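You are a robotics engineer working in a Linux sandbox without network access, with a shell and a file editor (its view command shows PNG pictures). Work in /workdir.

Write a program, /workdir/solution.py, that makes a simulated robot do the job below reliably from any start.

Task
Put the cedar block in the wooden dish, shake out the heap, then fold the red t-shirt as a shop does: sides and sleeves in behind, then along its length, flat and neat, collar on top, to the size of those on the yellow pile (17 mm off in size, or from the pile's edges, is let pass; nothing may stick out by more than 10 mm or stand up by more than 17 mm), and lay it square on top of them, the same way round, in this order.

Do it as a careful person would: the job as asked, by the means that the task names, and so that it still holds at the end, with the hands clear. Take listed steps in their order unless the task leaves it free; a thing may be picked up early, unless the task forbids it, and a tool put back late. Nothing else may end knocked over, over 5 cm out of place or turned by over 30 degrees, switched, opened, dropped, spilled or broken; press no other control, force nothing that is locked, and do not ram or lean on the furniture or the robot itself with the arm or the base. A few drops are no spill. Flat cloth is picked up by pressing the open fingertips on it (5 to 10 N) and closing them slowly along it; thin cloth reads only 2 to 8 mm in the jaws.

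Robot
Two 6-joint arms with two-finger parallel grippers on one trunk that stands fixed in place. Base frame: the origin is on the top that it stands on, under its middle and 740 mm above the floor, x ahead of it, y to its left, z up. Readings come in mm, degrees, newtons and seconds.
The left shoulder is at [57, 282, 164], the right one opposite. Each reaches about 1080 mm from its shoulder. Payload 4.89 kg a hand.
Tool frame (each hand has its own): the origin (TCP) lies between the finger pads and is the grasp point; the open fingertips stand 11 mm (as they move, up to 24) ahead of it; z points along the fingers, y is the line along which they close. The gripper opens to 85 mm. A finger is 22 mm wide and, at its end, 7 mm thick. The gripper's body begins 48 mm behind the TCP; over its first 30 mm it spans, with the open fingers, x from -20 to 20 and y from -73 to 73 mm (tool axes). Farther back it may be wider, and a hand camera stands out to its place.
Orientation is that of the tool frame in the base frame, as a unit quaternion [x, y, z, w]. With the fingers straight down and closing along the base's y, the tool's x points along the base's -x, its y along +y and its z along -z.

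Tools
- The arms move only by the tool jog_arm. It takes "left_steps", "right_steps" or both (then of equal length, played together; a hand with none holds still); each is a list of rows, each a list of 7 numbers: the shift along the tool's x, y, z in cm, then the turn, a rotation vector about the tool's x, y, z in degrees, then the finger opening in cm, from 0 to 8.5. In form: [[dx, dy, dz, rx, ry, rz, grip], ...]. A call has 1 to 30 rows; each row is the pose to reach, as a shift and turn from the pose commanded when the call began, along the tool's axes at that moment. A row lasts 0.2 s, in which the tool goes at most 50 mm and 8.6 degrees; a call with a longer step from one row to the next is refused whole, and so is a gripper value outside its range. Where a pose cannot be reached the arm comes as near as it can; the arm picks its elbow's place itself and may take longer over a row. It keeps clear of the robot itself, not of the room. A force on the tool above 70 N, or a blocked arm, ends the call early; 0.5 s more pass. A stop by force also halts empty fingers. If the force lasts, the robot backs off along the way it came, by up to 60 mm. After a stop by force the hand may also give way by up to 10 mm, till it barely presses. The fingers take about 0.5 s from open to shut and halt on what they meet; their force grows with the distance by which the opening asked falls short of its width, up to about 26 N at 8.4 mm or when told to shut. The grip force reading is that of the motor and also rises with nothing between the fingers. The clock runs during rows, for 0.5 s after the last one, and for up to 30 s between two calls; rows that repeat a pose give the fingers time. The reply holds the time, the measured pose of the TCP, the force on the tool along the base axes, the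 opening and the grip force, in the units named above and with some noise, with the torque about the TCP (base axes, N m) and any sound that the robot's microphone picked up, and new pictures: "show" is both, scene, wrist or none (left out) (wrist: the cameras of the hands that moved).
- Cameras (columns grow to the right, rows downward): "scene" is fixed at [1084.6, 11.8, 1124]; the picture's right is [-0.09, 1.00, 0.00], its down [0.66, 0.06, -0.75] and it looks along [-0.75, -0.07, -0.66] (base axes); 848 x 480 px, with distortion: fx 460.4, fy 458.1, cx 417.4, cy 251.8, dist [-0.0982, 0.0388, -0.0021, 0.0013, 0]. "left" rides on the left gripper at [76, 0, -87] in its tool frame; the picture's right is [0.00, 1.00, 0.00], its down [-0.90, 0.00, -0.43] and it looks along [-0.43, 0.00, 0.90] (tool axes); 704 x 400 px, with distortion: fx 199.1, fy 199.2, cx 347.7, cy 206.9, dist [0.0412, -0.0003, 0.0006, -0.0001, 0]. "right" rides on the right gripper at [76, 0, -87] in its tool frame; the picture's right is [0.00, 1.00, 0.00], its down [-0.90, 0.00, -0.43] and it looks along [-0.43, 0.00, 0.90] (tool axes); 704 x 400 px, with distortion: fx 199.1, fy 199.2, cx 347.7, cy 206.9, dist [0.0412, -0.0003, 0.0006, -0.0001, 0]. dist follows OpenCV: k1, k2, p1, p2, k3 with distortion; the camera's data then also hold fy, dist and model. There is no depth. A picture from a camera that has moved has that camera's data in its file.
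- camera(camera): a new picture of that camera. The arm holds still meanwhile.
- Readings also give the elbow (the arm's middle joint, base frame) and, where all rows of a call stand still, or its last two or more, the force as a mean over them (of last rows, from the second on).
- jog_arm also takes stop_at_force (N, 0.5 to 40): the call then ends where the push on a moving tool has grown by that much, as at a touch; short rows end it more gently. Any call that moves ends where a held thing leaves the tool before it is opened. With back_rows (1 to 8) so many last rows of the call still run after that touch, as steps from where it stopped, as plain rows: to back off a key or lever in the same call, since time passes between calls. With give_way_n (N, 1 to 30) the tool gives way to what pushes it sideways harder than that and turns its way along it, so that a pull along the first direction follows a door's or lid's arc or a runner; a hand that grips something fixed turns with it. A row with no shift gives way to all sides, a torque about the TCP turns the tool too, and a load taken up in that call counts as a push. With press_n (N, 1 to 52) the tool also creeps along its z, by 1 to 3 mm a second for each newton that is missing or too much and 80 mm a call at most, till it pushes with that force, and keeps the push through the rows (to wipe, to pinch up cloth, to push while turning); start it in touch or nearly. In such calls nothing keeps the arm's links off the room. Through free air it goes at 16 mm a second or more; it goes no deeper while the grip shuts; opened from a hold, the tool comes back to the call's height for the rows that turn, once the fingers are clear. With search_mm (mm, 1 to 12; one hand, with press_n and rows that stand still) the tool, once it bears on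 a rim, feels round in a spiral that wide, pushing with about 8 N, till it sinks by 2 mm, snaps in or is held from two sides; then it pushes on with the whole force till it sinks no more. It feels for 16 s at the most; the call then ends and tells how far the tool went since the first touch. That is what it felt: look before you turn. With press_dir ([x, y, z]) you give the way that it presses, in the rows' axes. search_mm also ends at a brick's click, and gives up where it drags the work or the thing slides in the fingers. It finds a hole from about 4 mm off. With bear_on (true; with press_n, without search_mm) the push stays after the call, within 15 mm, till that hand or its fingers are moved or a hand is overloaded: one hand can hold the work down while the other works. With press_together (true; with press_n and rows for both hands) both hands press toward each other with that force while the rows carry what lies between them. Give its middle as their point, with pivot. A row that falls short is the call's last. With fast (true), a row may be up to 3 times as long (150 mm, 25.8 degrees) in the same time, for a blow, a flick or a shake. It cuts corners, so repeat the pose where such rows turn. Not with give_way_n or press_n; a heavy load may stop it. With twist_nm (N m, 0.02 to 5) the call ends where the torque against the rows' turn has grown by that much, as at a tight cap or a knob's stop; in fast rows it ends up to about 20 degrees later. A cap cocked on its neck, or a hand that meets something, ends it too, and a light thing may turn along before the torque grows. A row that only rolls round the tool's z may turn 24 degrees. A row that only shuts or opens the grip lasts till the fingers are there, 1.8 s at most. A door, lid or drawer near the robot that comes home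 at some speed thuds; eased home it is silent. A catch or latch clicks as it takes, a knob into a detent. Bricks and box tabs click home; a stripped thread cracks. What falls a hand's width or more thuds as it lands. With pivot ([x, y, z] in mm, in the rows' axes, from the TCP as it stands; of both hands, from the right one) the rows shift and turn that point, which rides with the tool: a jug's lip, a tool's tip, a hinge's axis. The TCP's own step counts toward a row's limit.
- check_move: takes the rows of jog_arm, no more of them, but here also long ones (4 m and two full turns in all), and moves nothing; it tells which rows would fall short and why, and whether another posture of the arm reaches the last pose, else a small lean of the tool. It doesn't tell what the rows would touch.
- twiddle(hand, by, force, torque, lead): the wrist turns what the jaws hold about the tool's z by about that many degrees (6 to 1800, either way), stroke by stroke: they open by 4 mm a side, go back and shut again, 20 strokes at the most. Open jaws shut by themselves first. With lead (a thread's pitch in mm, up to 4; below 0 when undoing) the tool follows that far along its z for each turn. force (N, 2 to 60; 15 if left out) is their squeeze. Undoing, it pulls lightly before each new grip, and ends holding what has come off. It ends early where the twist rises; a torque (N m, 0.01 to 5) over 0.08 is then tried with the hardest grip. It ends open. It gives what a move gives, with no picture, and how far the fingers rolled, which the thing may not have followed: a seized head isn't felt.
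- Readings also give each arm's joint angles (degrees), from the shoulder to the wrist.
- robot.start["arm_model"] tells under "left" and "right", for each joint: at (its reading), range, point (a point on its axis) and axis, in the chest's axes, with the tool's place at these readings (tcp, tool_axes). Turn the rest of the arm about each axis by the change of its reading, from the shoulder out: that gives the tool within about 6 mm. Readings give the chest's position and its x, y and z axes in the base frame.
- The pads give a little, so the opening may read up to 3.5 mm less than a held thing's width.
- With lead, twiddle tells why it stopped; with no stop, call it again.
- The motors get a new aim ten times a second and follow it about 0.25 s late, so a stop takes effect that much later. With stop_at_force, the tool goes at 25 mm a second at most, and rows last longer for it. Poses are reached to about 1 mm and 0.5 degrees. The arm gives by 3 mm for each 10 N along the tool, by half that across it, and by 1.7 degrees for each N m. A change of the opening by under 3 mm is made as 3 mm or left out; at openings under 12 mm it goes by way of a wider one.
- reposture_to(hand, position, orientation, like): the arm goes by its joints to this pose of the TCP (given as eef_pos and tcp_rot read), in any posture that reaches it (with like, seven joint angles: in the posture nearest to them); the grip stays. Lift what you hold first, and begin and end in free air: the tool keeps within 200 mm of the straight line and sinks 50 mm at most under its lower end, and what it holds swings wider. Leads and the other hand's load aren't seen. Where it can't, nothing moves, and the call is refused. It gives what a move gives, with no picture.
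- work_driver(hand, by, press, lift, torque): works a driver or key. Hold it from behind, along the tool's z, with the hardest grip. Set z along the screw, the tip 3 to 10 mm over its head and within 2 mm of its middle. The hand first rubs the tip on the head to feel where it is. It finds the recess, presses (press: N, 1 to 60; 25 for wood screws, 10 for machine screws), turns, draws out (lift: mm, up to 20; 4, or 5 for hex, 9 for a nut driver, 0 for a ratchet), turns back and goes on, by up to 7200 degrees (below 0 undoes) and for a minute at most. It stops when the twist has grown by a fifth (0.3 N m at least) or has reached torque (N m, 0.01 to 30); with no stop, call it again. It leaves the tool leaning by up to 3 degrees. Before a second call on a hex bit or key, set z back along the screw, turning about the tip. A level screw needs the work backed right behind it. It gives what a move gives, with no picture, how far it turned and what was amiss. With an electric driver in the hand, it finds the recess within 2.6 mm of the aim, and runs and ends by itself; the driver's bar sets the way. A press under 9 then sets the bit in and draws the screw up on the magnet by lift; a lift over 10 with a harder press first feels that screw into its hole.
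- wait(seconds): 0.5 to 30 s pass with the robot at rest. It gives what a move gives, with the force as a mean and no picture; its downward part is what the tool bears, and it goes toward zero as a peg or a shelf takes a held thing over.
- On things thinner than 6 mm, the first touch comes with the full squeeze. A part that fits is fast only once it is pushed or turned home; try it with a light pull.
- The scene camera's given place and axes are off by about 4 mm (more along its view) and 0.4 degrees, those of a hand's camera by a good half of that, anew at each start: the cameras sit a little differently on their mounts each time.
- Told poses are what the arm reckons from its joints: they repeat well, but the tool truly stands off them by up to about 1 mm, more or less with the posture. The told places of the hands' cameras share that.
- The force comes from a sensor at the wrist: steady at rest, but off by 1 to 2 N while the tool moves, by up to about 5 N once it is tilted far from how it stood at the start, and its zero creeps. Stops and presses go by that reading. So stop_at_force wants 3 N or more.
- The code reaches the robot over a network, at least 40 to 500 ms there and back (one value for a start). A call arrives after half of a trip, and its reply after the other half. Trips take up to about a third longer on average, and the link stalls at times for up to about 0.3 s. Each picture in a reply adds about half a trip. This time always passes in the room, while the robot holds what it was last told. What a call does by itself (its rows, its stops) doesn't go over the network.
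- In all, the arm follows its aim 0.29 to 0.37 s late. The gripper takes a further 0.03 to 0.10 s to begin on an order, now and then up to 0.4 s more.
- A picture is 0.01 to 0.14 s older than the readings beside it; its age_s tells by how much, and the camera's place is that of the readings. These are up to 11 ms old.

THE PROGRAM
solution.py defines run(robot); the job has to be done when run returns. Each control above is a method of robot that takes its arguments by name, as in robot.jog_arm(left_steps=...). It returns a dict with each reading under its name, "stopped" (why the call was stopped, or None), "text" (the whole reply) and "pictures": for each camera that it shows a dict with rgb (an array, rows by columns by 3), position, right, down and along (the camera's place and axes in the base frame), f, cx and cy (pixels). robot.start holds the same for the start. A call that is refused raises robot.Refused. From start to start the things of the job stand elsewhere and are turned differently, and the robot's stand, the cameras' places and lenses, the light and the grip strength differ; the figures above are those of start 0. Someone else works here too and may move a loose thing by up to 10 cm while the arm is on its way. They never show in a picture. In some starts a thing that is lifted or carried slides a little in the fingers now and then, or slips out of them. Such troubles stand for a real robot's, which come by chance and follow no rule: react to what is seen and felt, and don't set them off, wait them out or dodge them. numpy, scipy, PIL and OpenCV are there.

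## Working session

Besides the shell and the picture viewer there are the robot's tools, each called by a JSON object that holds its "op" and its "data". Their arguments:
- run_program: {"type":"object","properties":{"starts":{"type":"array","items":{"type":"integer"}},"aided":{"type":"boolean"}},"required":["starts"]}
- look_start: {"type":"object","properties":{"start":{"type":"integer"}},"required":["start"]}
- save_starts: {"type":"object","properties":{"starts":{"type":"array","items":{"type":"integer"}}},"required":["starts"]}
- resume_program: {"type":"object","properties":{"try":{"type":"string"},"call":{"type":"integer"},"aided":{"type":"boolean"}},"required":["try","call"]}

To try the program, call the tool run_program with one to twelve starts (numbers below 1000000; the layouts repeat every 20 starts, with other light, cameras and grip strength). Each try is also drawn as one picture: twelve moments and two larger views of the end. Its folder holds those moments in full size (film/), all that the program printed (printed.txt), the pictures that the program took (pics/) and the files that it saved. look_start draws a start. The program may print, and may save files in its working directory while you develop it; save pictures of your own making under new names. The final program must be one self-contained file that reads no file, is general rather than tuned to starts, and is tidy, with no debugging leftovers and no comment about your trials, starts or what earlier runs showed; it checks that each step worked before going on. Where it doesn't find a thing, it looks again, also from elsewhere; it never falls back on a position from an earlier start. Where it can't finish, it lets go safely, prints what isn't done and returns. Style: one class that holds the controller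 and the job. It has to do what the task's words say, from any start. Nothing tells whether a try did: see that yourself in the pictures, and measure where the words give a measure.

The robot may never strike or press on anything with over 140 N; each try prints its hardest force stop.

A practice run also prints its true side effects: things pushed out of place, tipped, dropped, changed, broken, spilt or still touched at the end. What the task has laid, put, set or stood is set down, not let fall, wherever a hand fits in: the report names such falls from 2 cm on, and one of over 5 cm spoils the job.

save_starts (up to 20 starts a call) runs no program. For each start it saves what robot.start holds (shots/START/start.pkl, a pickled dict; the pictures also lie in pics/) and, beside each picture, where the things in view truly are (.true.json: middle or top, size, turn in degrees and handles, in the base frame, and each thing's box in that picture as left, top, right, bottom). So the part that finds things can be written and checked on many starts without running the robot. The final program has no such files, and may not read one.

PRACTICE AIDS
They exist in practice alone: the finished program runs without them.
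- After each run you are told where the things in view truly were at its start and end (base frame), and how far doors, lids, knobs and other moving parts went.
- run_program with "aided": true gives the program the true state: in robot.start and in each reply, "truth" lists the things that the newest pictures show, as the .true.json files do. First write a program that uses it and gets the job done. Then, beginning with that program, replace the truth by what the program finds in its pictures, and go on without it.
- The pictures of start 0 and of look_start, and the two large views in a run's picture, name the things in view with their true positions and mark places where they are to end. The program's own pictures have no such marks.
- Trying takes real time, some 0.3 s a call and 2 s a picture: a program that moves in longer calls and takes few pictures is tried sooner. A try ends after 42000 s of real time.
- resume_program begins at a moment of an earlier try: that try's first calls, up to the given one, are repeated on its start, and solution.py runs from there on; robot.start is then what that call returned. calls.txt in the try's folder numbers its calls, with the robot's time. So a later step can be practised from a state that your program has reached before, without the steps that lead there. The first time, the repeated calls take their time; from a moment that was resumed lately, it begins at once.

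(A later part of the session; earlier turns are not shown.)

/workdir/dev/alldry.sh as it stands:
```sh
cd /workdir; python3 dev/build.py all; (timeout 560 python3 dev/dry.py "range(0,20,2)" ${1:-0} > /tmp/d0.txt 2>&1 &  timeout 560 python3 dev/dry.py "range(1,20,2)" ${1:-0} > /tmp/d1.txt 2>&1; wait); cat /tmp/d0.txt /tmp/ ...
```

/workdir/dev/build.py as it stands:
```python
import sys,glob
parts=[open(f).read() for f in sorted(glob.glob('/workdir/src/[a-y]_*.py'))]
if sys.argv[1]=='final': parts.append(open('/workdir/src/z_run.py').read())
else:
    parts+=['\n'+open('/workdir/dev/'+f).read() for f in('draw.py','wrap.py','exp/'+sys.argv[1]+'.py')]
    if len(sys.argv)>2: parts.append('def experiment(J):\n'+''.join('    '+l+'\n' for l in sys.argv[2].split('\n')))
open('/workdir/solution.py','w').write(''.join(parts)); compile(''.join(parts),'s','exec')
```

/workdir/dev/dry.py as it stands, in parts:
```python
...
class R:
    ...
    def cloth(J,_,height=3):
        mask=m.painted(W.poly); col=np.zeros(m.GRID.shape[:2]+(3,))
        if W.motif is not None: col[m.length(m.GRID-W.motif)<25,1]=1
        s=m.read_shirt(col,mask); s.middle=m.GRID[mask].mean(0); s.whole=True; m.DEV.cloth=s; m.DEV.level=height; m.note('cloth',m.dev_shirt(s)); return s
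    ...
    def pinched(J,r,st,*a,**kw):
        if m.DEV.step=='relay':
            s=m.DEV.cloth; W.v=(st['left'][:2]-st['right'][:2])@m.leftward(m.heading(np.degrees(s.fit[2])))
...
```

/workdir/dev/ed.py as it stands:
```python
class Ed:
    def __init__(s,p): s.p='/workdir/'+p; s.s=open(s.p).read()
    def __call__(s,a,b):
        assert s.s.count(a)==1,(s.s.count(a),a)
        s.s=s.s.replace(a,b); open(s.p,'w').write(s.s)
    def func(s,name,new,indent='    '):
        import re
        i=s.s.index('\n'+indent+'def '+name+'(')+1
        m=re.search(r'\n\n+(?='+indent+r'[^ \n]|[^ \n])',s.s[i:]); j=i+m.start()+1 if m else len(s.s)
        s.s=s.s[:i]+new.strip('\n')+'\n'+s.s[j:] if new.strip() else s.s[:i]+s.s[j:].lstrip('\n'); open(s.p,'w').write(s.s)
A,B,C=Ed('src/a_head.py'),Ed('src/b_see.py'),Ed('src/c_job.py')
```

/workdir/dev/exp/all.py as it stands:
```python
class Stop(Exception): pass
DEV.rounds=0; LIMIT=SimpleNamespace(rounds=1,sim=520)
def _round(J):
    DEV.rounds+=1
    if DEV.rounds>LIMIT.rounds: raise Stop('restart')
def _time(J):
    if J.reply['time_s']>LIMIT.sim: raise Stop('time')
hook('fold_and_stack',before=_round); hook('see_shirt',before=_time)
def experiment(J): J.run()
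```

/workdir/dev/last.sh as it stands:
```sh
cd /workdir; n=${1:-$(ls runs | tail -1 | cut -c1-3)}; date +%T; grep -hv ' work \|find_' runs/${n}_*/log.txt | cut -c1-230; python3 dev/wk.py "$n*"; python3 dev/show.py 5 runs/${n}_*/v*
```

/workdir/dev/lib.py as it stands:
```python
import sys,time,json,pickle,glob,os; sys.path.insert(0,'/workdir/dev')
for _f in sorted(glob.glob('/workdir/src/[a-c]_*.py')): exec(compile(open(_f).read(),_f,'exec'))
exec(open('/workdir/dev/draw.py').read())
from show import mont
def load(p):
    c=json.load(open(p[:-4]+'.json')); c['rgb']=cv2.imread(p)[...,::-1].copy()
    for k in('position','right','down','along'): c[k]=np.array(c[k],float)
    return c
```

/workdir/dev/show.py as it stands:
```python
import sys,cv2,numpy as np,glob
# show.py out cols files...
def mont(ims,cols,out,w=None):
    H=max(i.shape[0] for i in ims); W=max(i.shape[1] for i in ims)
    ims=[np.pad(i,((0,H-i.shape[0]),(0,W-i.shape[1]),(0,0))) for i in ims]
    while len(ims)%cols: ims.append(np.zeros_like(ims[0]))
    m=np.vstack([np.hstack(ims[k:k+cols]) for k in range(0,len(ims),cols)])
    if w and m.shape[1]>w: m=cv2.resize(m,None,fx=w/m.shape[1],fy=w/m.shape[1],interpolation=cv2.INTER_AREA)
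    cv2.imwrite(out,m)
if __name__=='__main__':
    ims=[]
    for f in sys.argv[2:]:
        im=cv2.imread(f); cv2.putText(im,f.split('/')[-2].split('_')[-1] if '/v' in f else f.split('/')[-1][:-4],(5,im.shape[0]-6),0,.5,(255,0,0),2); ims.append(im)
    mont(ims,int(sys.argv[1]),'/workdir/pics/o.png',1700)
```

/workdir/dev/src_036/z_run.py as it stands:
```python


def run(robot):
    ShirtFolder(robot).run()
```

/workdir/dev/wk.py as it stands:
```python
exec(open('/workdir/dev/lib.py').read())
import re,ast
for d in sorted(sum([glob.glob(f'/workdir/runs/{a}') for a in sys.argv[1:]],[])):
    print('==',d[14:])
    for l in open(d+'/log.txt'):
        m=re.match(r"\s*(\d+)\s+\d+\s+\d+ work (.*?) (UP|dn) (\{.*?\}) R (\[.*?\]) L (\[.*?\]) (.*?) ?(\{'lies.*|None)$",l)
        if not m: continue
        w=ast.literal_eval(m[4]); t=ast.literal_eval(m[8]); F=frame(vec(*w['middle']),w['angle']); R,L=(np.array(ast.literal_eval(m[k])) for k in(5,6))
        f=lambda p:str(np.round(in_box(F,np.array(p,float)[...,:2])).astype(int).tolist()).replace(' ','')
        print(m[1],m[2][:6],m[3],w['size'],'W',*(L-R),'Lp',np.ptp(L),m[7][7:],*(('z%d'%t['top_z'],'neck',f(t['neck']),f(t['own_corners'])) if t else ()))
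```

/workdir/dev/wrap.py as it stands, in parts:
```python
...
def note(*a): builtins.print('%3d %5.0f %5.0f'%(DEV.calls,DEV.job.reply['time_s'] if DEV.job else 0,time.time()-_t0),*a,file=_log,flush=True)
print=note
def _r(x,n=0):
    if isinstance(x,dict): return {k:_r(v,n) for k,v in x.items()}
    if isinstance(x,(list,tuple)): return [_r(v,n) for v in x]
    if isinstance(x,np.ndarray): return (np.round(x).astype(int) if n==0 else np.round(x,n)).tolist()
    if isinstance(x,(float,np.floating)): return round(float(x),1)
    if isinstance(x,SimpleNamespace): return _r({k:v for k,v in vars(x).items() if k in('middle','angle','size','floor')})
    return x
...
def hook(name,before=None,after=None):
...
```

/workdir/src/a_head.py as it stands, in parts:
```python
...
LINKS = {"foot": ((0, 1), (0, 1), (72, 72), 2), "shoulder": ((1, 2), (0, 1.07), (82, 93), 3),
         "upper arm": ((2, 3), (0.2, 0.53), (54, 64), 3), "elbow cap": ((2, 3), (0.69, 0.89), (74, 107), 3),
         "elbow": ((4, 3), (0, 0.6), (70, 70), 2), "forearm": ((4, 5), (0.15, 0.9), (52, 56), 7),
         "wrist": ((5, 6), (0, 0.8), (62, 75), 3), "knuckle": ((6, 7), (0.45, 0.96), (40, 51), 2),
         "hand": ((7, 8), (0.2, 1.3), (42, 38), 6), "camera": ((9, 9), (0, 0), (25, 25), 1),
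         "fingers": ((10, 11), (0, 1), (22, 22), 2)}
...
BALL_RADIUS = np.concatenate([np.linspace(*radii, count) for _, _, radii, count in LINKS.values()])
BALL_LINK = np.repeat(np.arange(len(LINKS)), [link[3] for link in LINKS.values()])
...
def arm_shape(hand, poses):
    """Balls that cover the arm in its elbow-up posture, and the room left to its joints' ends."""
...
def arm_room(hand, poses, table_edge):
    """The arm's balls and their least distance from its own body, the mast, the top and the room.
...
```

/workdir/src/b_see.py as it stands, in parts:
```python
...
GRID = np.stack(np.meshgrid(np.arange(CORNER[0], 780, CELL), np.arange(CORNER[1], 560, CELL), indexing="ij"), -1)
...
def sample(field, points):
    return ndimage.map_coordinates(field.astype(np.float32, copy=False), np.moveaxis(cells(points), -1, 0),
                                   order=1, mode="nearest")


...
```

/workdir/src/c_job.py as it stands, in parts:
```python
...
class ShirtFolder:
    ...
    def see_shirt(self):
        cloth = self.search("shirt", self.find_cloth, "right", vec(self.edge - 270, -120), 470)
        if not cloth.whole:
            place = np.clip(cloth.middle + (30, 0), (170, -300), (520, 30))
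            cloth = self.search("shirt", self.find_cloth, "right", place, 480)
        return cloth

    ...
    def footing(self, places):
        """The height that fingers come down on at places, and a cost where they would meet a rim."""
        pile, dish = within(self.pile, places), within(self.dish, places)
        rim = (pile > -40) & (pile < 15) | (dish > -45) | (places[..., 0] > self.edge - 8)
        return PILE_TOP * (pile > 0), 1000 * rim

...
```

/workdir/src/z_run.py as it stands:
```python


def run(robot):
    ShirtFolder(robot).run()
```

```bash
cd /workdir; grep -v 'find_\|hung\|release' /tmp/dry6/log.txt | sed -n 3,16p | cut -c1-200; echo; grep -v 'find_\|hung\|release' /tmp/dry19/log.txt | sed -n 3,30p | cut -c1-200; python3 dev/dry.py [15] 2 >/dev/null; grep -h -m1 -B9 'setback' /tmp/dry15/log.txt | cut -c1-220
```

```text
 24    28     0 cloth top0.00 hem0.47 ov0.16 w31 dn
 24    28     0 == draw_out
 26    35     0 pinched l[54, 168, 0, -60, 6, -10] o=3.0 F[0, 0, 0] r[480, -520, 280, 0, 0, 0] o=85.0 F[0, 0, 0]
 28    42     1 lay at [71, -39, 72]
 33    55     1 cloth top0.46 hem0.42 ov0.68 w41 dn
 33    55     1 == open_up
 33    55     1 == draw_out
 35    61     1 pinched l[520, 570, 280, 0, 0, 0] o=85.0 F[0, 0, 0] r[230, -202, 0, 0, 12, 0] o=3.0 F[0, 0, 0]
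 37    67     1 lay at [71, -39, 72]
 42    80     2 cloth top0.46 hem0.42 ov0.68 w41 dn
 42    80     2 == open_up
 42    80     2 == draw_out
 44    85     2 pinched l[520, 570, 280, 0, 0, 0] o=85.0 F[0, 0, 0] r[230, -202, 0, 0, 12, 0] o=3.0 F[0, 0, 0]
 46    91     2 lay at [71, -39, 72]

 24    25     0 cloth top0.00 hem0.48 ov0.16 w32 dn
 24    25     0 == draw_out
 26    32     0 pinched l[520, 570, 280, 0, 0, 0] o=85.0 F[0, 0, 0] r[88, 102, 0, 0, 0, 0] o=3.0 F[0, 0, 0]
 28    38     1 lay at [118, -108, 84]
 33    50     1 cloth top0.46 hem0.43 ov0.68 w41 dn
 33    50     1 == open_up
 36    59     1 pinched l[134, -78, 0, -17, 0, 0] o=3.0 F[0, 0, 0] r[538, -204, 0, 163, 0, 0] o=3.0 F[0, 0, 0]
 39    67     1 lay at [188, -249, 108]
 44    79     2 cloth top0.40 hem0.99 ov0.86 w38 UP
 44    79     2 == open_up
 47    88     2 pinched l[134, -250, 0, 61, 12, 21] o=3.0 F[0, 0, 0] r[526, -14, 0, 181, -12, 0] o=3.0 F[0, 0, 0]
 51    99     2 lay at [188, -237, 102]
 56   111     3 cloth top0.44 hem0.99 ov0.87 w39 UP
 56   111     3 == open_up
 56   111     3 == draw_out
 58   116     3 pinched l[520, 570, 280, 0, 0, 0] o=85.0 F[0, 0, 0] r[200, -32, 0, 0, 0, 0] o=3.0 F[0, 0, 0]
 60   123     3 lay at [118, -108, 84]
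 65   134     3 cloth top0.46 hem0.43 ov0.68 w41 dn
 65   134     3 == open_up
 68   143     3 pinched l[134, -78, 0, -17, 0, 0] o=3.0 F[0, 0, 0] r[538, -204, 0, 163, 0, 0] o=3.0 F[0, 0, 0]
 71   151     4 lay at [188, -249, 108]
 76   163     4 cloth top0.45 hem0.99 ov0.87 w39 dn
 76   163     4 == open_up
 76   163     4 == draw_out
 78   170     4 pinched l[186, -20, 0, 0, 0, 0] o=3.0 F[0, 0, 0] r[480, -520, 280, 0, 0, 0] o=85.0 F[0, 0, 0]
 80   176     5 lay at [118, -108, 84]
 85   189     5 cloth top0.46 hem0.43 ov0.68 w41 dn
 85   189     5 == open_up
 75   183     5 cloth top0.54 hem0.62 ov0.66 w35 dn
 75   183     5 work strip dn {'middle': [268, -187], 'angle': 132.2, 'size': [428, 188]} R [-93, -93, -93, -94, -94, -93, -93, -94] L [94, 93, 94, 94, 94, 95, 94, 94]  None
 75   183     5 == collar_down
 75   183     7    tight 39 44 [189, 12, 58, -138, 0, 0] [77, -90, 58, 42, -6, 4] -8.4 [[90], [-8]]
 75   183     7    tight 40 44 [189, 12, 51, -138, 0, 0] [77, -90, 51, 42, -8, 0] -15.3 [[96], [-15]]
 75   183     7    tight 41 44 [189, 12, 43, -138, 0, 0] [77, -90, 43, 42, -12, -4] -19.0 [[95], [-19]]
 75   183     7    tight 42 44 [189, 12, 36, -138, 0, 0] [77, -90, 36, 42, -16, -8] -14.8 [[93], [-15]]
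 75   183     7    tight 43 44 [189, 12, 21, -138, -3, 4] [77, -90, 21, 42, -21, -12] 2.4 [[86], [2]]
 75   183     7   room -19.0 {'left': [[510, 408, 275, -4, 0, 0, 32], [189, 12, 21, -138, -3, 4, 32]], 'right': [[320, -185, 372, 1, 18, 0, 32], [77, -90, 21, 42, -21, -12, 32]]}
 75   183     7 setback: the arms have no room for a move
```

```bash
cd /workdir; cat > dev/exp/dbg.py <<'E'
exec(open('/workdir/dev/exp/all.py').read())
hook('stance_for',after=lambda J,r,pair,*a,**k:note('   stance',_r(np.array(pair)),_r(r[1]),J.footing(np.array(pair))[1]))
E
python3 dev/build.py dbg; python3 dev/dry.py [6,19] 3 >/dev/null;  grep -v 'find_\|hung\|release' /tmp/dry6/log.txt | sed -n 7,12p | cut -c1-200; echo; grep -v 'find_\|hung\|release\|pinched' /tmp/dry19/log.txt | sed -n 10,60p | cut -c1-200
```

```text
 33    55     1 cloth top0.46 hem0.42 ov0.68 w41 dn
 33    55     1 == open_up
 33    55     1    stance [[74, -72], [492, -122]] 1015.5 [   0 1000]
 33    55     1    stance [[492, -122], [74, -72]] 1015.5 [1000    0]
 33    55     1 == draw_out
 35    61     1 pinched l[520, 570, 280, 0, 0, 0] o=85.0 F[0, 0, 0] r[230, -202, 0, 0, 12, 0] o=3.0 F[0, 0, 0]

 39    67     1 lay at [188, -249, 108]
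 44    79     2 cloth top0.40 hem0.99 ov0.86 w38 UP
 44    79     2    stance [[526, -14], [258, 28]] 1000.0 [   0 1000]
 44    79     2    stance [[258, 28], [526, -14]] 1000.0 [1000    0]
 44    79     2 == open_up
 44    79     2    stance [[258, 28], [526, -14]] 1000.0 [1000    0]
 44    79     2    stance [[526, -14], [258, 28]] 1000.0 [   0 1000]
 44    79     2    stance [[134, -250], [526, -14]] 41.4 [0 0]
 44    79     2    stance [[526, -14], [134, -250]] 1160.1 [0 0]
 51    99     2 lay at [188, -237, 102]
 56   111     3 cloth top0.44 hem0.99 ov0.87 w39 UP
 56   111     3    stance [[600, -250], [502, -2]] 4243.3 [1000 1000]
 56   111     3    stance [[502, -2], [600, -250]] 2000.0 [1000 1000]
 56   111     3 == open_up
 56   111     3    stance [[200, -32], [602, -250]] 1000.0 [   0 1000]
 56   111     3    stance [[602, -250], [200, -32]] 1006.6 [1000    0]
 56   111     3    stance [[356, -432], [602, -250]] 3436.1 [1000 1000]
 56   111     3    stance [[602, -250], [356, -432]] 2000.0 [1000 1000]
 56   111     3 == draw_out
 60   123     3 lay at [118, -108, 84]
 65   134     3 cloth top0.46 hem0.43 ov0.68 w41 dn
 65   134     3 == open_up
 65   134     3    stance [[134, -78], [538, -204]] 0.0 [0 0]
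 65   134     3    stance [[538, -204], [134, -78]] 0.0 [0 0]
 71   151     4 lay at [188, -249, 108]
 76   163     4 cloth top0.45 hem0.99 ov0.87 w39 dn
 76   163     4    stance [[452, 30], [188, -20]] 1000.0 [1000    0]
 76   163     4    stance [[188, -20], [452, 30]] 1000.0 [   0 1000]
 76   163     4 == open_up
 76   163     4    stance [[186, -20], [588, -242]] 1000.0 [   0 1000]
 76   163     4    stance [[588, -242], [186, -20]] 1006.6 [1000    0]
 76   163     4    stance [[166, -324], [588, -242]] 2258.2 [   0 1000]
 76   163     4    stance [[588, -242], [166, -324]] 2156.7 [1000    0]
 76   163     4 == draw_out
 80   176     5 lay at [118, -108, 84]
 85   189     5 cloth top0.46 hem0.43 ov0.68 w41 dn
 85   189     5 == open_up
 85   189     5    stance [[134, -78], [538, -204]] 0.0 [0 0]
 85   189     5    stance [[538, -204], [134, -78]] 0.0 [0 0]
 91   205     5 lay at [188, -249, 108]
 96   217     6 cloth top0.45 hem0.99 ov0.87 w39 UP
 96   217     6    stance [[162, -332], [412, -430]] 3018.6 [   0 1000]
 96   217     6    stance [[412, -430], [162, -332]] 2671.6 [1000    0]
 96   217     6 == open_up
 96   217     6    stance [[192, -30], [594, -186]] 1000.0 [   0 1000]
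 96   217     6    stance [[594, -186], [192, -30]] 1000.0 [1000    0]
 96   217     6    stance [[160, -332], [594, -186]] 2234.7 [   0 1000]
 96   217     6    stance [[594, -186], [160, -332]] 2174.9 [1000    0]
 96   217     6 == draw_out
100   229     6 lay at [118, -108, 84]
105   241     6 cloth top0.46 hem0.43 ov0.68 w41 dn
```

```bash
cd /workdir && cat > /tmp/e.py <<'E'
exec(open('/workdir/dev/ed.py').read())
C('''        cloth.depth = cloth.depth - self.footing(GRID)[1]
''','')
C('''place, 480)
        return cloth''','''place, 480)
        cloth.depth = cloth.depth - self.footing(GRID)[1]
        return cloth''')
C('''    def see_shirt(self):
''','''    def see_shirt(self):
        """Look at the loose cloth; its depth map leaves out the places where it cannot be pinched."""
''')
C('[(397, 70), (397, -70)], [(-25, 70), (-25, -70)])','[(397, 78), (397, -84)], [(-25, 78), (-25, -84)])')
E
python3 /tmp/e.py; for s in 2 3 4; do sh dev/alldry.sh $s | grep -v '\[\] \[ done'; echo; done;  sh dev/alldry.sh 5
```

```text
14 ok 348 12	    [ seco coll stac] [[107 -38 84] [224 -108 108]] [-12.1 -0.1] [ setback: the arms have no room for a move  done]
3 ok 270 6	    [ seco coll stac] [[165 -62 90] [282 -132 102]] [-16.7] [ setback: the arms have no room for a move  done]
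15 FAIL Stop(restart) 204 22	    [ seco coll coll coll coll coll coll coll coll coll] [[107 -50 78] [212 -260 132]] [-0.2 -19.0 -19.0 -19.0 -19.0 -19.0 -19.0 -19.0 -19.0 -19.0] [ setback: the arms hav

18 ok 249 8	    [ seco coll stac] [[165 -62 90] [270 -108 102]] [-12.7] [ setback: the arms have no room for a move  done]
11 ok 241 6	    [ seco coll stac] [[165 -38 78] [282 -132 102]] [-0.5] [ done]
15 FAIL Stop(restart) 202 22	    [ seco coll coll coll coll coll coll coll coll coll] [[95 -85 78] [212 -260 132]] [-19.0 -19.0 -19.0 -19.0 -19.0 -19.0 -19.0 -19.0 -19.0] [ setback: the arms have no r

0 ok 241 6	    [ seco coll stac] [[165 -38 78] [282 -132 102]] [-0.5] [ done]
14 ok 232 7	    [ seco coll stac] [[107 -38 84] [224 -108 108]] [-0.1] [ done]
11 ok 238 6	    [ seco coll stac] [[165 -38 78] [282 -132 102]] [-0.5] [ done]
15 FAIL Stop(restart) 204 21	    [ seco coll coll coll coll coll coll coll coll coll] [[107 -50 78] [212 -260 132]] [-0.2 -19.0 -19.0 -19.0 -19.0 -19.0 -19.0 -19.0 -19.0 -19.0] [ setback: the arms hav
19 FAIL Stop(restart) 425 12	    [move draw open rela rela rela rela rela open rela rela rela rela rela open] [[188 -318 114] [188 -237 102]] [] [ setback: the shirt does not come to lie flat]

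0 ok 236 6	    [ seco coll stac] [[165 -38 78] [282 -132 102]] [-0.5] [ done]
2 ok 229 5	    [ seco coll stac] [[165 -50 78] [282 -143 102]] [] [ done]
4 ok 231 5	    [ seco coll stac] [[165 -50 78] [294 -143 96]] [] [ done]
6 ok 262 5	    [ seco coll stac tow stac] [[83 -85 72] [177 -213 114]] [] [ done]
8 ok 243 5	    [ seco coll stac tow stac] [[165 -50 78] [282 -155 102]] [] [ done]
10 ok 244 6	    [ seco coll stac] [[83 -74 72] [177 -97 108]] [] [ done]
12 ok 224 5	    [ seco coll stac] [[189 -260 120] [282 -143 102]] [] [ done]
14 ok 227 5	    [ seco coll stac] [[95 -38 78] [224 -108 108]] [] [ done]
16 ok 230 4	    [ seco coll stac] [[165 -62 90] [270 -97 102]] [] [ done]
18 ok 247 5	    [ seco coll stac] [[153 -50 90] [270 -108 102]] [] [ done]
1 ok 240 5	    [ seco coll stac tow stac] [[211 -342 120] [247 -248 120]] [] [ done]
3 ok 224 5	    [ seco coll stac] [[177 -50 84] [282 -132 102]] [] [ done]
5 ok 252 6	    [ seco coll stac] [[153 -62 90] [282 -143 102]] [] [ done]
7 ok 238 4	    [ seco coll stac tow stac] [[165 -50 78] [247 -248 120]] [] [ done]
9 ok 230 5	    [ seco coll stac] [[189 -50 90] [282 -132 102]] [] [ done]
11 ok 253 5	    [ seco coll stac] [[153 -62 90] [282 -132 102]] [] [ done]
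13 ok 242 5	    [ seco coll stac tow stac] [[200 66 96] [235 -249 120]] [] [ done]
15 FAIL Stop(restart) 226 21	    [ seco coll coll coll coll coll coll coll coll coll] [[107 -50 78] [212 -260 132]] [-0.2 -19.0 -19.0 -19.0 -19.0 -19.0 -19.0 -19.0 -19.0 -19.0] [ setback: the arms hav
17 ok 250 5	    [ seco coll stac] [[153 -62 90] [270 -97 102]] [] [ done]
19 ok 238 5	    [ seco coll stac tow stac] [[153 43 90] [189 -272 120]] [] [ done]
```

```bash
cd /workdir; python3 - <<'E'
exec(open('/workdir/dev/lib.py').read())
for p in ([77,-90,10,42,0,0,32],[88,-107,10,42,0,0,32],[77,-90,43,42,-12,-4,32],[77,-90,10,42,12,-12,32],[77,-90,10,42,0,-8,32]):
    b,r=arm_shape('right',np.array([p],float)); x,y,z=b[0].T
    m=np.hypot(x-25+.236*z,y)-28-BALL_RADIUS; print(p,r,arm_room('right',np.array([p],float),520)[1],m.min(),list(LINKS)[BALL_LINK[m.argmin()]])
E
python3 dev/build.py dbg; python3 dev/dry.py [19] 4 >/dev/null;  grep -v 'find_\|hung\|release\|pinched' /tmp/dry19/log.txt | sed -n 10,50p | cut -c1-200
```

```text
[77, -90, 10, 42, 0, 0, 32] [52.27193576] [-0.59428061] 22.41729736328125 fingers
[88, -107, 10, 42, 0, 0, 32] [40.8972015] [18.55547569] 42.64654541015625 fingers
[77, -90, 43, 42, -12, -4, 32] [48.0147307] [-18.61419678] 22.852935791015625 fingers
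[77, -90, 10, 42, 12, -12, 32] [17.79765455] [-9.81308365] 46.14745330810547 fingers
[77, -90, 10, 42, 0, -8, 32] [22.52027991] [9.038427] 31.38066864013672 fingers
 39    67     1 lay at [188, -249, 108]
 44    79     2 cloth top0.44 hem0.99 ov0.87 w39 UP
 44    79     2    stance [[278, -422], [538, -358]] 39.7 [0 0]
 44    79     2    stance [[538, -358], [278, -422]] 8.4 [0 0]
 44    79     2 == relay
 49    95     2 lay at [188, -318, 114]
 54   108     3 cloth top1.00 hem1.00 ov0.98 w1 UP
 54   108     3    stance [[563, -249], [224, -394]] 1014.4 [1000    0]
 54   108     3    stance [[562, -276], [478, -60]] 1345.1 [0 0]
 54   108     3    stance [[478, -60], [562, -276]] 0.0 [0 0]
 54   108     3    stance [[134, -194], [242, -440]] 50.1 [0 0]
 54   108     3    stance [[242, -440], [134, -194]] 2773.4 [0 0]
 54   108     3 == relay
 58   124     3 lay at [188, -318, 114]
 63   138     3 cloth top1.00 hem1.00 ov0.98 w1 UP
 63   138     4    stance [[563, -249], [224, -394]] 1014.4 [1000    0]
 63   138     4    stance [[562, -276], [478, -60]] 1345.1 [0 0]
 63   138     4    stance [[478, -60], [562, -276]] 0.0 [0 0]
 63   138     4    stance [[134, -194], [242, -440]] 50.1 [0 0]
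 63   138     4    stance [[242, -440], [134, -194]] 2773.4 [0 0]
 63   138     4 == relay
 67   153     4 lay at [188, -318, 114]
 72   167     4 cloth top1.00 hem1.00 ov0.98 w1 UP
 72   167     5    stance [[563, -249], [224, -394]] 1014.4 [1000    0]
 72   167     5    stance [[562, -276], [478, -60]] 1345.1 [0 0]
 72   167     5    stance [[478, -60], [562, -276]] 0.0 [0 0]
 72   167     5    stance [[134, -194], [242, -440]] 50.1 [0 0]
 72   167     5    stance [[242, -440], [134, -194]] 2773.4 [0 0]
 72   167     5 == relay
 76   182     5 lay at [188, -318, 114]
 81   196     5 cloth top1.00 hem1.00 ov0.98 w1 UP
 81   196     5    stance [[563, -249], [224, -394]] 1014.4 [1000    0]
 81   196     5    stance [[562, -276], [478, -60]] 1345.1 [0 0]
 81   196     5    stance [[478, -60], [562, -276]] 0.0 [0 0]
 81   196     5    stance [[134, -194], [242, -440]] 50.1 [0 0]
 81   196     5    stance [[242, -440], [134, -194]] 2773.4 [0 0]
 81   196     5 == relay
 85   212     6 lay at [188, -318, 114]
 90   226     6 cloth top1.00 hem1.00 ov0.98 w1 UP
 90   226     6    stance [[563, -249], [224, -394]] 1014.4 [1000    0]
 90   226     6 == open_up
```

```bash
cd /workdir && cat > /tmp/e.py <<'E'
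exec(open('/workdir/dev/ed.py').read())
C('''                cost = cost + (height < 20) * (np.maximum(45 - sample(free, places), 0) ** 2).sum(1) / 4
''','''                lacking = np.maximum(45 - sample(free, places), places[..., 0] - self.edge + 25)
                cost = cost + (height < 20) * (np.maximum(lacking, 0) ** 2).sum(1) / 4
''')
C('[(397, 78), (397, -84)]','[(410, 78), (410, -84)]')
E
python3 /tmp/e.py; for s in 2 3 4 6; do sh dev/alldry.sh $s | grep -v '\] \[ done'; echo; done;  sh dev/alldry.sh 5
```

```text
14 ok 349 13	    [ seco coll stac] [[107 -38 84] [224 -120 108]] [-12.1 -0.1] [ setback: the arms have no room for a move  done]
3 ok 270 6	    [ seco coll stac] [[165 -62 90] [282 -132 102]] [-16.7] [ setback: the arms have no room for a move  done]

18 ok 250 8	    [ seco coll stac] [[165 -62 90] [282 -132 102]] [-12.7] [ setback: the arms have no room for a move  done]



0 ok 236 6	    [ seco coll stac] [[165 -38 78] [282 -132 102]] [-0.5] [ done]
2 ok 228 5	    [ seco coll stac] [[165 -50 78] [294 -143 96]] [] [ done]
4 ok 230 6	    [ seco coll stac] [[165 -50 78] [294 -155 96]] [] [ done]
6 ok 261 6	    [ seco coll stac tow stac] [[83 -85 72] [189 -213 108]] [] [ done]
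8 ok 243 6	    [ seco coll stac tow stac] [[165 -50 78] [282 -155 102]] [] [ done]
10 ok 246 6	    [ seco coll stac] [[83 9 96] [177 -97 108]] [] [ done]
12 ok 224 6	    [ seco coll stac] [[189 -260 120] [282 -143 102]] [] [ done]
14 ok 228 5	    [ seco coll stac] [[95 -38 78] [224 -120 108]] [] [ done]
16 ok 230 5	    [ seco coll stac] [[165 -62 90] [270 -96 102]] [] [ done]
18 ok 248 6	    [ seco coll stac] [[153 -50 90] [282 -132 102]] [] [ done]
1 ok 239 5	    [ seco coll stac tow stac] [[211 -342 120] [223 -260 120]] [] [ done]
3 ok 224 5	    [ seco coll stac] [[177 -50 84] [281 -132 102]] [] [ done]
5 ok 251 6	    [ seco coll stac] [[153 -62 90] [294 -143 96]] [] [ done]
7 ok 238 5	    [ seco coll stac tow stac] [[165 -50 78] [247 -248 120]] [] [ done]
9 ok 230 5	    [ seco coll stac] [[189 -50 90] [281 -132 102]] [] [ done]
11 ok 253 6	    [ seco coll stac] [[153 -62 90] [281 -132 102]] [] [ done]
13 ok 242 5	    [ seco coll stac tow stac] [[200 66 96] [235 -249 120]] [] [ done]
15 ok 283 7	    [ seco coll stac tow stac] [[107 -50 78] [212 -237 120]] [-0.2] [ done]
17 ok 250 6	    [ seco coll stac] [[153 -62 90] [270 -97 102]] [] [ done]
19 ok 238 5	    [ seco coll stac tow stac] [[153 43 90] [189 -272 120]] [] [ done]
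```

```bash
cd /workdir && python3 dev/build.py lab "setup(J,'8:70',(377,-232,100.))
J.stack(J.see_work()); J.check_packet(13)"
```

```text
(no output)
```

{"op": "resume_program", "data": {"try": "032_start8", "call": 103, "aided": true}}

```text
start 8: the program ran to its end; ended at 270 s after 19 calls; force stops 0; side effects: none; picture: runs/037_start8/film.png
truly, at the start (base frame, mm): cedar block middle [466.0, 214.0, 51.0], turned 74.0 degrees; wooden dish top [479.0, -528.0, 5.0], turned 89.0 degrees; red t-shirt middle [102.0, 175.0, 31.0], its own corners (two of the hem, then the upper outer ends) [[168.0, 162.0, 2.0], [110.0, 171.0, 2.0], [90.0, 277.0, 1.0], [139.0, 90.0, 1.0]], the middle of its top edge [5.0, 205.0, 2.0], 21% lying open; folded child t-shirt middle [450.0, 224.0, 31.0], turned 60.0 degrees; folded child t-shirt middle [454.0, 225.0, 10.0], turned 58.0 degrees
truly, at the end (base frame, mm): cedar block middle [478.0, -527.0, 14.0], turned 0.0 degrees; wooden dish top [479.0, -528.0, 5.0], turned 89.0 degrees; red t-shirt middle [452.0, 214.0, 53.0], its own corners (two of the hem, then the upper outer ends) [[339.0, 223.0, 53.0], [373.0, 264.0, 51.0], [384.0, 194.0, 57.0], [461.0, 262.0, 50.0]], the middle of its top edge [357.0, 255.0, 53.0], 27% lying open; folded child t-shirt middle [449.0, 223.0, 31.0], turned 59.0 degrees; folded child t-shirt middle [453.0, 224.0, 10.0], turned 57.0 degrees; wooden dish middle [479.0, -528.0, 12.0], turned 89.0 degrees
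ok 270 2506
```

```bash
cd /workdir && sh dev/last.sh
```

```text
01:51:20
  2   234  2057 == stack
  7   246  2158 pinched l[300, -165, 0, 10, -12, -2] o=5.9 F[2, 5, 14] r[434, -140, 0, 190, 12, 2] o=6.3 F[-1, 4, 16]
  7   246  2158 route [367, -153, 0, 190, 136] [[364, -108, 45, 183], [360, -43, 85, 173], [340, 279, 105, 122], [423, 313, 105, 97], [445, 289, 105, 73], [449, 238, 95, 59], [496, 194, 80, 62], [519, 180, 63, 62], [531, 173, 53, 
  9   259  2459 release l[563, 233, 53, -118, 0, 0] o=4.8 F[-1, 1, 4] r[498, 113, 53, 62, 0, 0] o=3.7 F[-1, 1, 1]
 19   270  2506 relief [52, 58, 64, 68, 70] {'lies_open': 0.27, 'top_z': 73, 'own_corners': [[339, 223, 53], [373, 264, 51], [384, 194, 57], [461, 262, 50]], 'neck': [357, 255, 53]}
== 037_start8
2 packet UP [225, 178] W 174 179 177 178 179 181 181 184 Lp 6  z36 neck [-94,-9] [[-82,-44],[-75,2],[-43,-51],[4,42]]
12 packet UP [218, 184] W 186 184 183 184 186 183 182 180 Lp 4 [-5, -5, -6, 7] off [1, -7] turn 3.2 z73 neck [-104,-7] [[-105,-44],[-94,8],[-51,-48],[-15,48]]
```

View /workdir/pics/o.png

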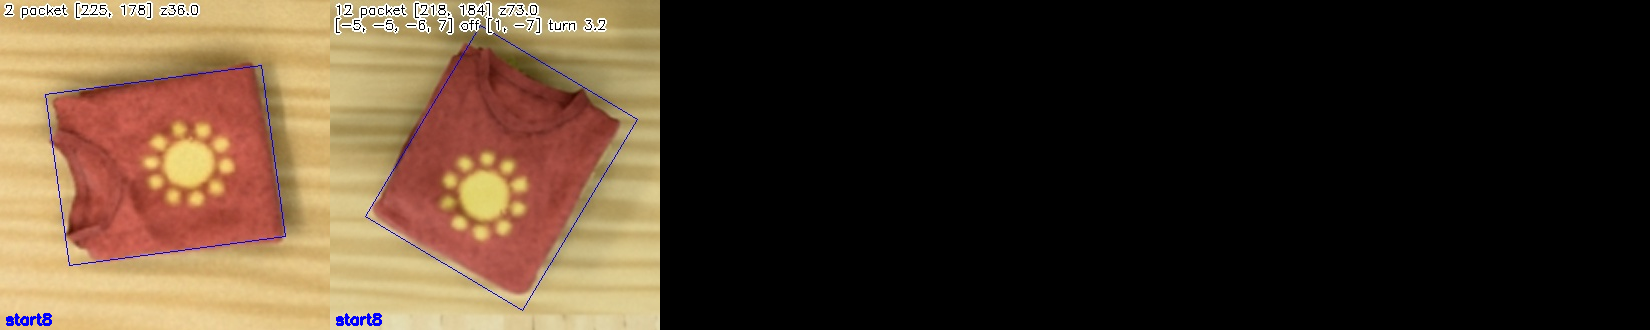

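```bash
cd /workdir && cat > /tmp/e.py <<'E'
exec(open('/workdir/dev/ed.py').read())
C('[(-40, 0, 80, 0), (-14, 0, 63, 0), (0, 0, 53, 0)]','[(-40, 2, 80, -3), (-14, 1, 63, -3), (0, 1, 53, -3)]')
C('22, 95, -3)]','22, 95, -4)]')
C('pair.mean(0) - (9, 0)','pair.mean(0) - (7, 0)')
E
python3 /tmp/e.py; sh dev/alldry.sh 7 | grep -v '\] \[ done'; python3 dev/build.py all
```

```text
(no output)
```

{"op": "run_program", "data": {"starts": [102,104,108,111,112,116,117,118,126,127,130,134], "aided": true}}

```text
start 102: the program ran to its end; ended at 336 s after 114 calls; force stops 0; side effects: none; picture: runs/038_start102/film.png
truly, at the start (base frame, mm): cedar block middle [471.0, 230.0, 51.0], turned 107.0 degrees; wooden dish top [490.0, -513.0, 5.0], turned 82.0 degrees; red t-shirt middle [179.0, 98.0, 31.0], its own corners (two of the hem, then the upper outer ends) [[247.0, 100.0, 2.0], [188.0, 96.0, 2.0], [145.0, 196.0, 1.0], [234.0, 23.0, 1.0]], the middle of its top edge [79.0, 107.0, 2.0], 20% lying open; folded child t-shirt middle [453.0, 229.0, 31.0], turned 93.0 degrees; folded child t-shirt middle [455.0, 232.0, 10.0], turned 91.0 degrees; wooden dish middle [490.0, -513.0, 12.0], turned 82.0 degrees
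truly, at the end (base frame, mm): cedar block middle [488.0, -516.0, 14.0], turned 172.0 degrees; wooden dish top [490.0, -513.0, 5.0], turned 82.0 degrees; red t-shirt middle [464.0, 226.0, 53.0], its own corners (two of the hem, then the upper outer ends) [[395.0, 156.0, 50.0], [391.0, 237.0, 48.0], [423.0, 169.0, 60.0], [441.0, 207.0, 46.0]], the middle of its top edge [352.0, 225.0, 43.0], 29% lying open; folded child t-shirt middle [454.0, 230.0, 31.0], turned 92.0 degrees; folded child t-shirt middle [456.0, 233.0, 10.0], turned 91.0 degrees; wooden dish middle [490.0, -513.0, 12.0], turned 82.0 degrees
ok 336 3871

start 104: the program ran to its end; ended at 230 s after 77 calls; force stops 0; side effects: none; picture: runs/038_start104/film.png
truly, at the start (base frame, mm): cedar block middle [439.0, 212.0, 51.0], turned 103.0 degrees; wooden dish top [491.0, -527.0, 5.0], turned 108.0 degrees; red t-shirt middle [109.0, 134.0, 31.0], its own corners (two of the hem, then the upper outer ends) [[172.0, 157.0, 2.0], [118.0, 135.0, 1.0], [46.0, 217.0, 1.0], [183.0, 80.0, 1.0]], the middle of its top edge [10.0, 112.0, 2.0], 21% lying open; folded child t-shirt middle [421.0, 212.0, 31.0], turned 89.0 degrees; folded child t-shirt middle [424.0, 215.0, 10.0], turned 87.0 degrees
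truly, at the end (base frame, mm): cedar block middle [485.0, -520.0, 14.0], turned -163.0 degrees; wooden dish top [491.0, -527.0, 5.0], turned 108.0 degrees; red t-shirt middle [411.0, -105.0, 7.0], its own corners (two of the hem, then the upper outer ends) [[526.0, -269.0, 19.0], [385.0, -323.0, 7.0], [422.0, -3.0, 15.0], [590.0, -6.0, 8.0]], the middle of its top edge [344.0, 79.0, 2.0], 71% lying open; folded child t-shirt middle [421.0, 212.0, 31.0], turned 89.0 degrees; folded child t-shirt middle [424.0, 215.0, 10.0], turned 87.0 degrees
FAIL Stop('restart') 230 3230

start 108: the program ran to its end; ended at 326 s after 116 calls; force stops 0; side effects: none; picture: runs/038_start108/film.png
truly, at the start (base frame, mm): cedar block middle [466.0, 214.0, 51.0], turned 74.0 degrees; wooden dish top [479.0, -528.0, 5.0], turned 89.0 degrees; red t-shirt middle [102.0, 175.0, 31.0], its own corners (two of the hem, then the upper outer ends) [[168.0, 162.0, 2.0], [110.0, 171.0, 2.0], [90.0, 277.0, 1.0], [139.0, 90.0, 1.0]], the middle of its top edge [5.0, 205.0, 2.0], 21% lying open; folded child t-shirt middle [450.0, 224.0, 31.0], turned 60.0 degrees; folded child t-shirt middle [454.0, 225.0, 10.0], turned 58.0 degrees
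truly, at the end (base frame, mm): cedar block middle [477.0, -530.0, 14.0], turned 0.0 degrees; wooden dish top [479.0, -528.0, 5.0], turned 89.0 degrees; red t-shirt middle [456.0, 213.0, 53.0], its own corners (two of the hem, then the upper outer ends) [[360.0, 230.0, 46.0], [411.0, 280.0, 47.0], [396.0, 201.0, 66.0], [418.0, 200.0, 47.0]], the middle of its top edge [351.0, 268.0, 46.0], 28% lying open; folded child t-shirt middle [451.0, 223.0, 31.0], turned 60.0 degrees; folded child t-shirt middle [454.0, 225.0, 10.0], turned 58.0 degrees; wooden dish middle [479.0, -528.0, 12.0], turned 89.0 degrees
ok 326 3786

start 111: the program ran to its end; ended at 586 s after 176 calls; force stops 0; side effects: none; picture: runs/038_start111/film.png
truly, at the start (base frame, mm): cedar block middle [467.0, 256.0, 51.0], turned 107.0 degrees; wooden dish top [449.0, -543.0, 5.0], turned 105.0 degrees; red t-shirt middle [129.0, 144.0, 31.0], its own corners (two of the hem, then the upper outer ends) [[192.0, 169.0, 2.0], [138.0, 145.0, 2.0], [63.0, 223.0, 1.0], [206.0, 92.0, 1.0]], the middle of its top edge [32.0, 117.0, 2.0], 20% lying open; folded child t-shirt middle [449.0, 255.0, 31.0], turned 93.0 degrees; folded child t-shirt middle [451.0, 258.0, 10.0], turned 91.0 degrees
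truly, at the end (base frame, mm): cedar block middle [449.0, -545.0, 14.0], turned -165.0 degrees; wooden dish top [449.0, -543.0, 5.0], turned 105.0 degrees; red t-shirt middle [456.0, 254.0, 52.0], its own corners (two of the hem, then the upper outer ends) [[360.0, 230.0, 51.0], [378.0, 273.0, 47.0], [413.0, 200.0, 58.0], [450.0, 289.0, 50.0]], the middle of its top edge [339.0, 241.0, 43.0], 27% lying open; folded child t-shirt middle [450.0, 255.0, 31.0], turned 93.0 degrees; folded child t-shirt middle [452.0, 258.0, 10.0], turned 91.0 degrees; wooden dish middle [449.0, -543.0, 12.0], turned 105.0 degrees
ok 586 5477

start 112: the program ran to its end; ended at 300 s after 106 calls; force stops 0; side effects: none; picture: runs/038_start112/film.png
truly, at the start (base frame, mm): cedar block middle [464.0, 239.0, 51.0], turned 110.0 degrees; wooden dish top [424.0, -504.0, 5.0], turned 82.0 degrees; red t-shirt middle [155.0, 211.0, 32.0], its own corners (two of the hem, then the upper outer ends) [[219.0, 190.0, 2.0], [163.0, 206.0, 2.0], [155.0, 314.0, 1.0], [181.0, 122.0, 1.0]], the middle of its top edge [63.0, 253.0, 2.0], 21% lying open; folded child t-shirt middle [446.0, 238.0, 31.0], turned 96.0 degrees; folded child t-shirt middle [448.0, 241.0, 10.0], turned 95.0 degrees
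truly, at the end (base frame, mm): cedar block middle [423.0, -502.0, 14.0], turned 172.0 degrees; wooden dish top [424.0, -504.0, 5.0], turned 82.0 degrees; red t-shirt middle [454.0, 242.0, 52.0], its own corners (two of the hem, then the upper outer ends) [[365.0, 201.0, 51.0], [356.0, 251.0, 51.0], [431.0, 183.0, 57.0], [408.0, 225.0, 47.0]], the middle of its top edge [346.0, 238.0, 46.0], 27% lying open; folded child t-shirt middle [447.0, 238.0, 31.0], turned 96.0 degrees; folded child t-shirt middle [448.0, 241.0, 10.0], turned 95.0 degrees; wooden dish middle [424.0, -504.0, 12.0], turned 82.0 degrees
ok 300 3424

start 116: the program ran to its end; ended at 298 s after 95 calls; force stops 0; side effects: none; picture: runs/038_start116/film.png
truly, at the start (base frame, mm): cedar block middle [436.0, 291.0, 51.0], turned 103.0 degrees; wooden dish top [460.0, -565.0, 5.0], turned 79.0 degrees; red t-shirt middle [154.0, 205.0, 30.0], its own corners (two of the hem, then the upper outer ends) [[222.0, 200.0, 2.0], [163.0, 202.0, 1.0], [130.0, 306.0, 1.0], [200.0, 125.0, 1.0]], the middle of its top edge [54.0, 225.0, 2.0], 21% lying open; folded child t-shirt middle [418.0, 292.0, 31.0], turned 89.0 degrees; folded child t-shirt middle [421.0, 295.0, 10.0], turned 88.0 degrees
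truly, at the end (base frame, mm): cedar block middle [458.0, -566.0, 14.0], turned 170.0 degrees; wooden dish top [460.0, -565.0, 5.0], turned 79.0 degrees; red t-shirt middle [413.0, 285.0, 51.0], its own corners (two of the hem, then the upper outer ends) [[323.0, 234.0, 44.0], [316.0, 314.0, 38.0], [390.0, 226.0, 62.0], [363.0, 252.0, 46.0]], the middle of its top edge [314.0, 297.0, 37.0], 28% lying open; folded child t-shirt middle [448.0, 288.0, 31.0], turned 90.0 degrees; folded child t-shirt middle [422.0, 295.0, 10.0], turned 88.0 degrees; wooden dish middle [460.0, -565.0, 12.0], turned 79.0 degrees
FAIL Stop('restart') 297 3293

start 117: the program ran to its end; ended at 500 s after 153 calls; force stops 0; side effects: none; picture: runs/038_start117/film.png
truly, at the start (base frame, mm): cedar block middle [427.0, 295.0, 51.0], turned 88.0 degrees; wooden dish top [440.0, -479.0, 5.0], turned 103.0 degrees; red t-shirt middle [162.0, 105.0, 31.0], its own corners (two of the hem, then the upper outer ends) [[229.0, 97.0, 2.0], [170.0, 102.0, 2.0], [142.0, 207.0, 1.0], [204.0, 23.0, 1.0]], the middle of its top edge [63.0, 129.0, 2.0], 21% lying open; folded child t-shirt middle [410.0, 300.0, 31.0], turned 73.0 degrees; folded child t-shirt middle [414.0, 302.0, 10.0], turned 72.0 degrees
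truly, at the end (base frame, mm): cedar block middle [435.0, -479.0, 14.0], turned -167.0 degrees; wooden dish top [440.0, -479.0, 5.0], turned 103.0 degrees; red t-shirt middle [411.0, 297.0, 54.0], its own corners (two of the hem, then the upper outer ends) [[316.0, 303.0, 52.0], [337.0, 341.0, 49.0], [363.0, 252.0, 61.0], [389.0, 243.0, 51.0]], the middle of its top edge [309.0, 340.0, 49.0], 26% lying open; folded child t-shirt middle [411.0, 300.0, 31.0], turned 73.0 degrees; folded child t-shirt middle [414.0, 302.0, 10.0], turned 72.0 degrees; wooden dish middle [440.0, -479.0, 12.0], turned 103.0 degrees
FAIL Stop('restart') 499 4936

start 118: the program ran to its end; ended at 565 s after 174 calls; force stops 0; side effects: none; picture: runs/038_start118/film.png
truly, at the start (base frame, mm): cedar block middle [450.0, 311.0, 51.0], turned 132.0 degrees; wooden dish top [458.0, -494.0, 5.0], turned 84.0 degrees; red t-shirt middle [167.0, 200.0, 31.0], its own corners (two of the hem, then the upper outer ends) [[233.0, 187.0, 2.0], [175.0, 196.0, 2.0], [155.0, 302.0, 1.0], [203.0, 115.0, 1.0]], the middle of its top edge [71.0, 230.0, 2.0], 20% lying open; folded child t-shirt middle [434.0, 303.0, 31.0], turned 118.0 degrees; folded child t-shirt middle [435.0, 307.0, 10.0], turned 116.0 degrees
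truly, at the end (base frame, mm): cedar block middle [460.0, -496.0, 14.0], turned 175.0 degrees; wooden dish top [458.0, -494.0, 5.0], turned 84.0 degrees; red t-shirt middle [443.0, 308.0, 53.0], its own corners (two of the hem, then the upper outer ends) [[373.0, 255.0, 53.0], [356.0, 295.0, 54.0], [434.0, 250.0, 70.0], [464.0, 267.0, 50.0]], the middle of its top edge [340.0, 258.0, 43.0], 28% lying open; folded child t-shirt middle [435.0, 304.0, 31.0], turned 118.0 degrees; folded child t-shirt middle [435.0, 307.0, 10.0], turned 116.0 degrees; wooden dish middle [458.0, -494.0, 12.0], turned 84.0 degrees
ok 564 5639

start 126: the program ran to its end; ended at 525 s after 143 calls; force stops 0; side effects: none; picture: runs/038_start126/film.png
truly, at the start (base frame, mm): cedar block middle [311.0, 221.0, 51.0], turned 138.0 degrees; wooden dish top [325.0, -501.0, 5.0], turned 101.0 degrees; red t-shirt middle [-25.0, 161.0, 31.0], its own corners (two of the hem, then the upper outer ends) [[41.0, 147.0, 2.0], [-17.0, 156.0, 2.0], [-37.0, 264.0, 1.0], [11.0, 75.0, 1.0]], the middle of its top edge [-121.0, 192.0, 2.0], 20% lying open
truly, at the end (base frame, mm): cedar block middle [328.0, -498.0, 14.0], turned 10.0 degrees; wooden dish top [325.0, -501.0, 5.0], turned 101.0 degrees; red t-shirt middle [228.0, -97.0, 11.0], its own corners (two of the hem, then the upper outer ends) [[398.0, -156.0, 14.0], [228.0, -96.0, 29.0], [152.0, -23.0, 1.0], [436.0, -190.0, 2.0]], the middle of its top edge [242.0, -142.0, 10.0], 39% lying open; folded gym shorts middle [96.0, -17.0, -121.0], turned 91.0 degrees; folded gym shorts middle [99.0, -14.0, -137.0], turned 89.0 degrees; folded child t-shirt middle [296.0, 211.0, 31.0], turned 123.0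 degrees; folded child t-shirt middle [297.0, 215.0, 10.0], turned 122.0 degrees; green base plate middle [76.0, -9.0, -264.0], turned 91.0 degrees; project board middle [80.0, -10.0, -273.0], turned 90.0 degrees; white one-by-two window frame middle [183.0, -191.0, -248.0], turned 93.0 degrees; orange two-by-three sloped brick middle [48.0, -214.0, -257.0], turned -1.0 degrees; white three-by-six building plate middle [117.0, -209.0, -264.0], turned 90.0 degrees; grey two-by-two brick middle [127.0, 134.0, -257.0], turned -93.0 degrees; orange two-by-three sloped brick middle [45.0, 147.0, -257.0], turned 3.0 degrees; blue one-by-two brick middle [181.0, -258.0, -257.0], turned 88.0 degrees; yellow one-by-six brick middle [179.0, 171.0, -257.0], turned -92.0 degrees
FAIL Stop('time') 525 5459

start 127: the program ran to its end; ended at 458 s after 128 calls; force stops 0; side effects: none; picture: runs/038_start127/film.png
truly, at the start (base frame, mm): cedar block middle [492.0, 178.0, 51.0], turned 104.0 degrees; wooden dish top [492.0, -519.0, 5.0], turned 109.0 degrees; red t-shirt middle [185.0, 87.0, 31.0], its own corners (two of the hem, then the upper outer ends) [[252.0, 96.0, 2.0], [195.0, 86.0, 1.0], [141.0, 181.0, 1.0], [247.0, 18.0, 1.0]], the middle of its top edge [84.0, 86.0, 2.0], 20% lying open; folded child t-shirt middle [474.0, 178.0, 31.0], turned 89.0 degrees; folded child t-shirt middle [476.0, 181.0, 10.0], turned 88.0 degrees; wooden dish middle [492.0, -519.0, 12.0], turned 109.0 degrees
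truly, at the end (base frame, mm): cedar block middle [491.0, -517.0, 14.0], turned -160.0 degrees; wooden dish top [492.0, -519.0, 5.0], turned 109.0 degrees; red t-shirt middle [325.0, -174.0, 7.0], its own corners (two of the hem, then the upper outer ends) [[496.0, -343.0, 2.0], [351.0, -374.0, 14.0], [271.0, -49.0, 10.0], [494.0, -27.0, 8.0]], the middle of its top edge [235.0, -13.0, 2.0], 67% lying open; folded child t-shirt middle [474.0, 178.0, 31.0], turned 89.0 degrees; folded child t-shirt middle [476.0, 181.0, 10.0], turned 88.0 degrees
FAIL Stop('restart') 457 4664

start 130: the program ran to its end; ended at 303 s after 108 calls; force stops 0; side effects: none; picture: runs/038_start130/film.png
truly, at the start (base frame, mm): cedar block middle [319.0, 327.0, 51.0], turned 126.0 degrees; wooden dish top [280.0, -494.0, 5.0], turned 74.0 degrees; red t-shirt middle [6.0, 150.0, 31.0], its own corners (two of the hem, then the upper outer ends) [[73.0, 158.0, 2.0], [15.0, 149.0, 1.0], [-37.0, 244.0, 1.0], [67.0, 80.0, 1.0]], the middle of its top edge [-95.0, 150.0, 2.0], 20% lying open; folded child t-shirt middle [302.0, 320.0, 31.0], turned 111.0 degrees; folded child t-shirt middle [304.0, 324.0, 10.0], turned 110.0 degrees
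truly, at the end (base frame, mm): cedar block middle [282.0, -498.0, 14.0], turned 165.0 degrees; wooden dish top [280.0, -494.0, 5.0], turned 74.0 degrees; red t-shirt middle [307.0, 319.0, 53.0], its own corners (two of the hem, then the upper outer ends) [[239.0, 252.0, 46.0], [237.0, 288.0, 51.0], [305.0, 261.0, 55.0], [269.0, 310.0, 50.0]], the middle of its top edge [191.0, 295.0, 44.0], 29% lying open; folded child t-shirt middle [303.0, 321.0, 31.0], turned 111.0 degrees; folded child t-shirt middle [304.0, 324.0, 10.0], turned 110.0 degrees; wooden dish middle [280.0, -494.0, 12.0], turned 74.0 degrees
FAIL Stop('restart') 303 3647

start 134: the program ran to its end; ended at 481 s after 125 calls; force stops 0; side effects: none; picture: runs/038_start134/film.png
truly, at the start (base frame, mm): cedar block middle [330.0, 275.0, 51.0], turned 95.0 degrees; wooden dish top [363.0, -505.0, 5.0], turned 120.0 degrees; red t-shirt middle [6.0, 198.0, 31.0], its own corners (two of the hem, then the upper outer ends) [[74.0, 194.0, 2.0], [15.0, 195.0, 2.0], [-19.0, 299.0, 1.0], [54.0, 119.0, 1.0]], the middle of its top edge [-93.0, 216.0, 2.0], 21% lying open; folded child t-shirt middle [312.0, 278.0, 31.0], turned 81.0 degrees; folded child t-shirt middle [315.0, 280.0, 10.0], turned 80.0 degrees
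truly, at the end (base frame, mm): cedar block middle [361.0, -513.0, 14.0], turned -150.0 degrees; wooden dish top [363.0, -505.0, 5.0], turned 120.0 degrees; red t-shirt middle [333.0, -54.0, 6.0], its own corners (two of the hem, then the upper outer ends) [[500.0, -198.0, 2.0], [335.0, -288.0, 5.0], [304.0, 46.0, 6.0], [496.0, 89.0, 8.0]], the middle of its top edge [232.0, 111.0, 2.0], 76% lying open; folded child t-shirt middle [312.0, 278.0, 31.0], turned 81.0 degrees; folded child t-shirt middle [315.0, 280.0, 10.0], turned 80.0 degrees
FAIL Stop('restart') 480 4283
```

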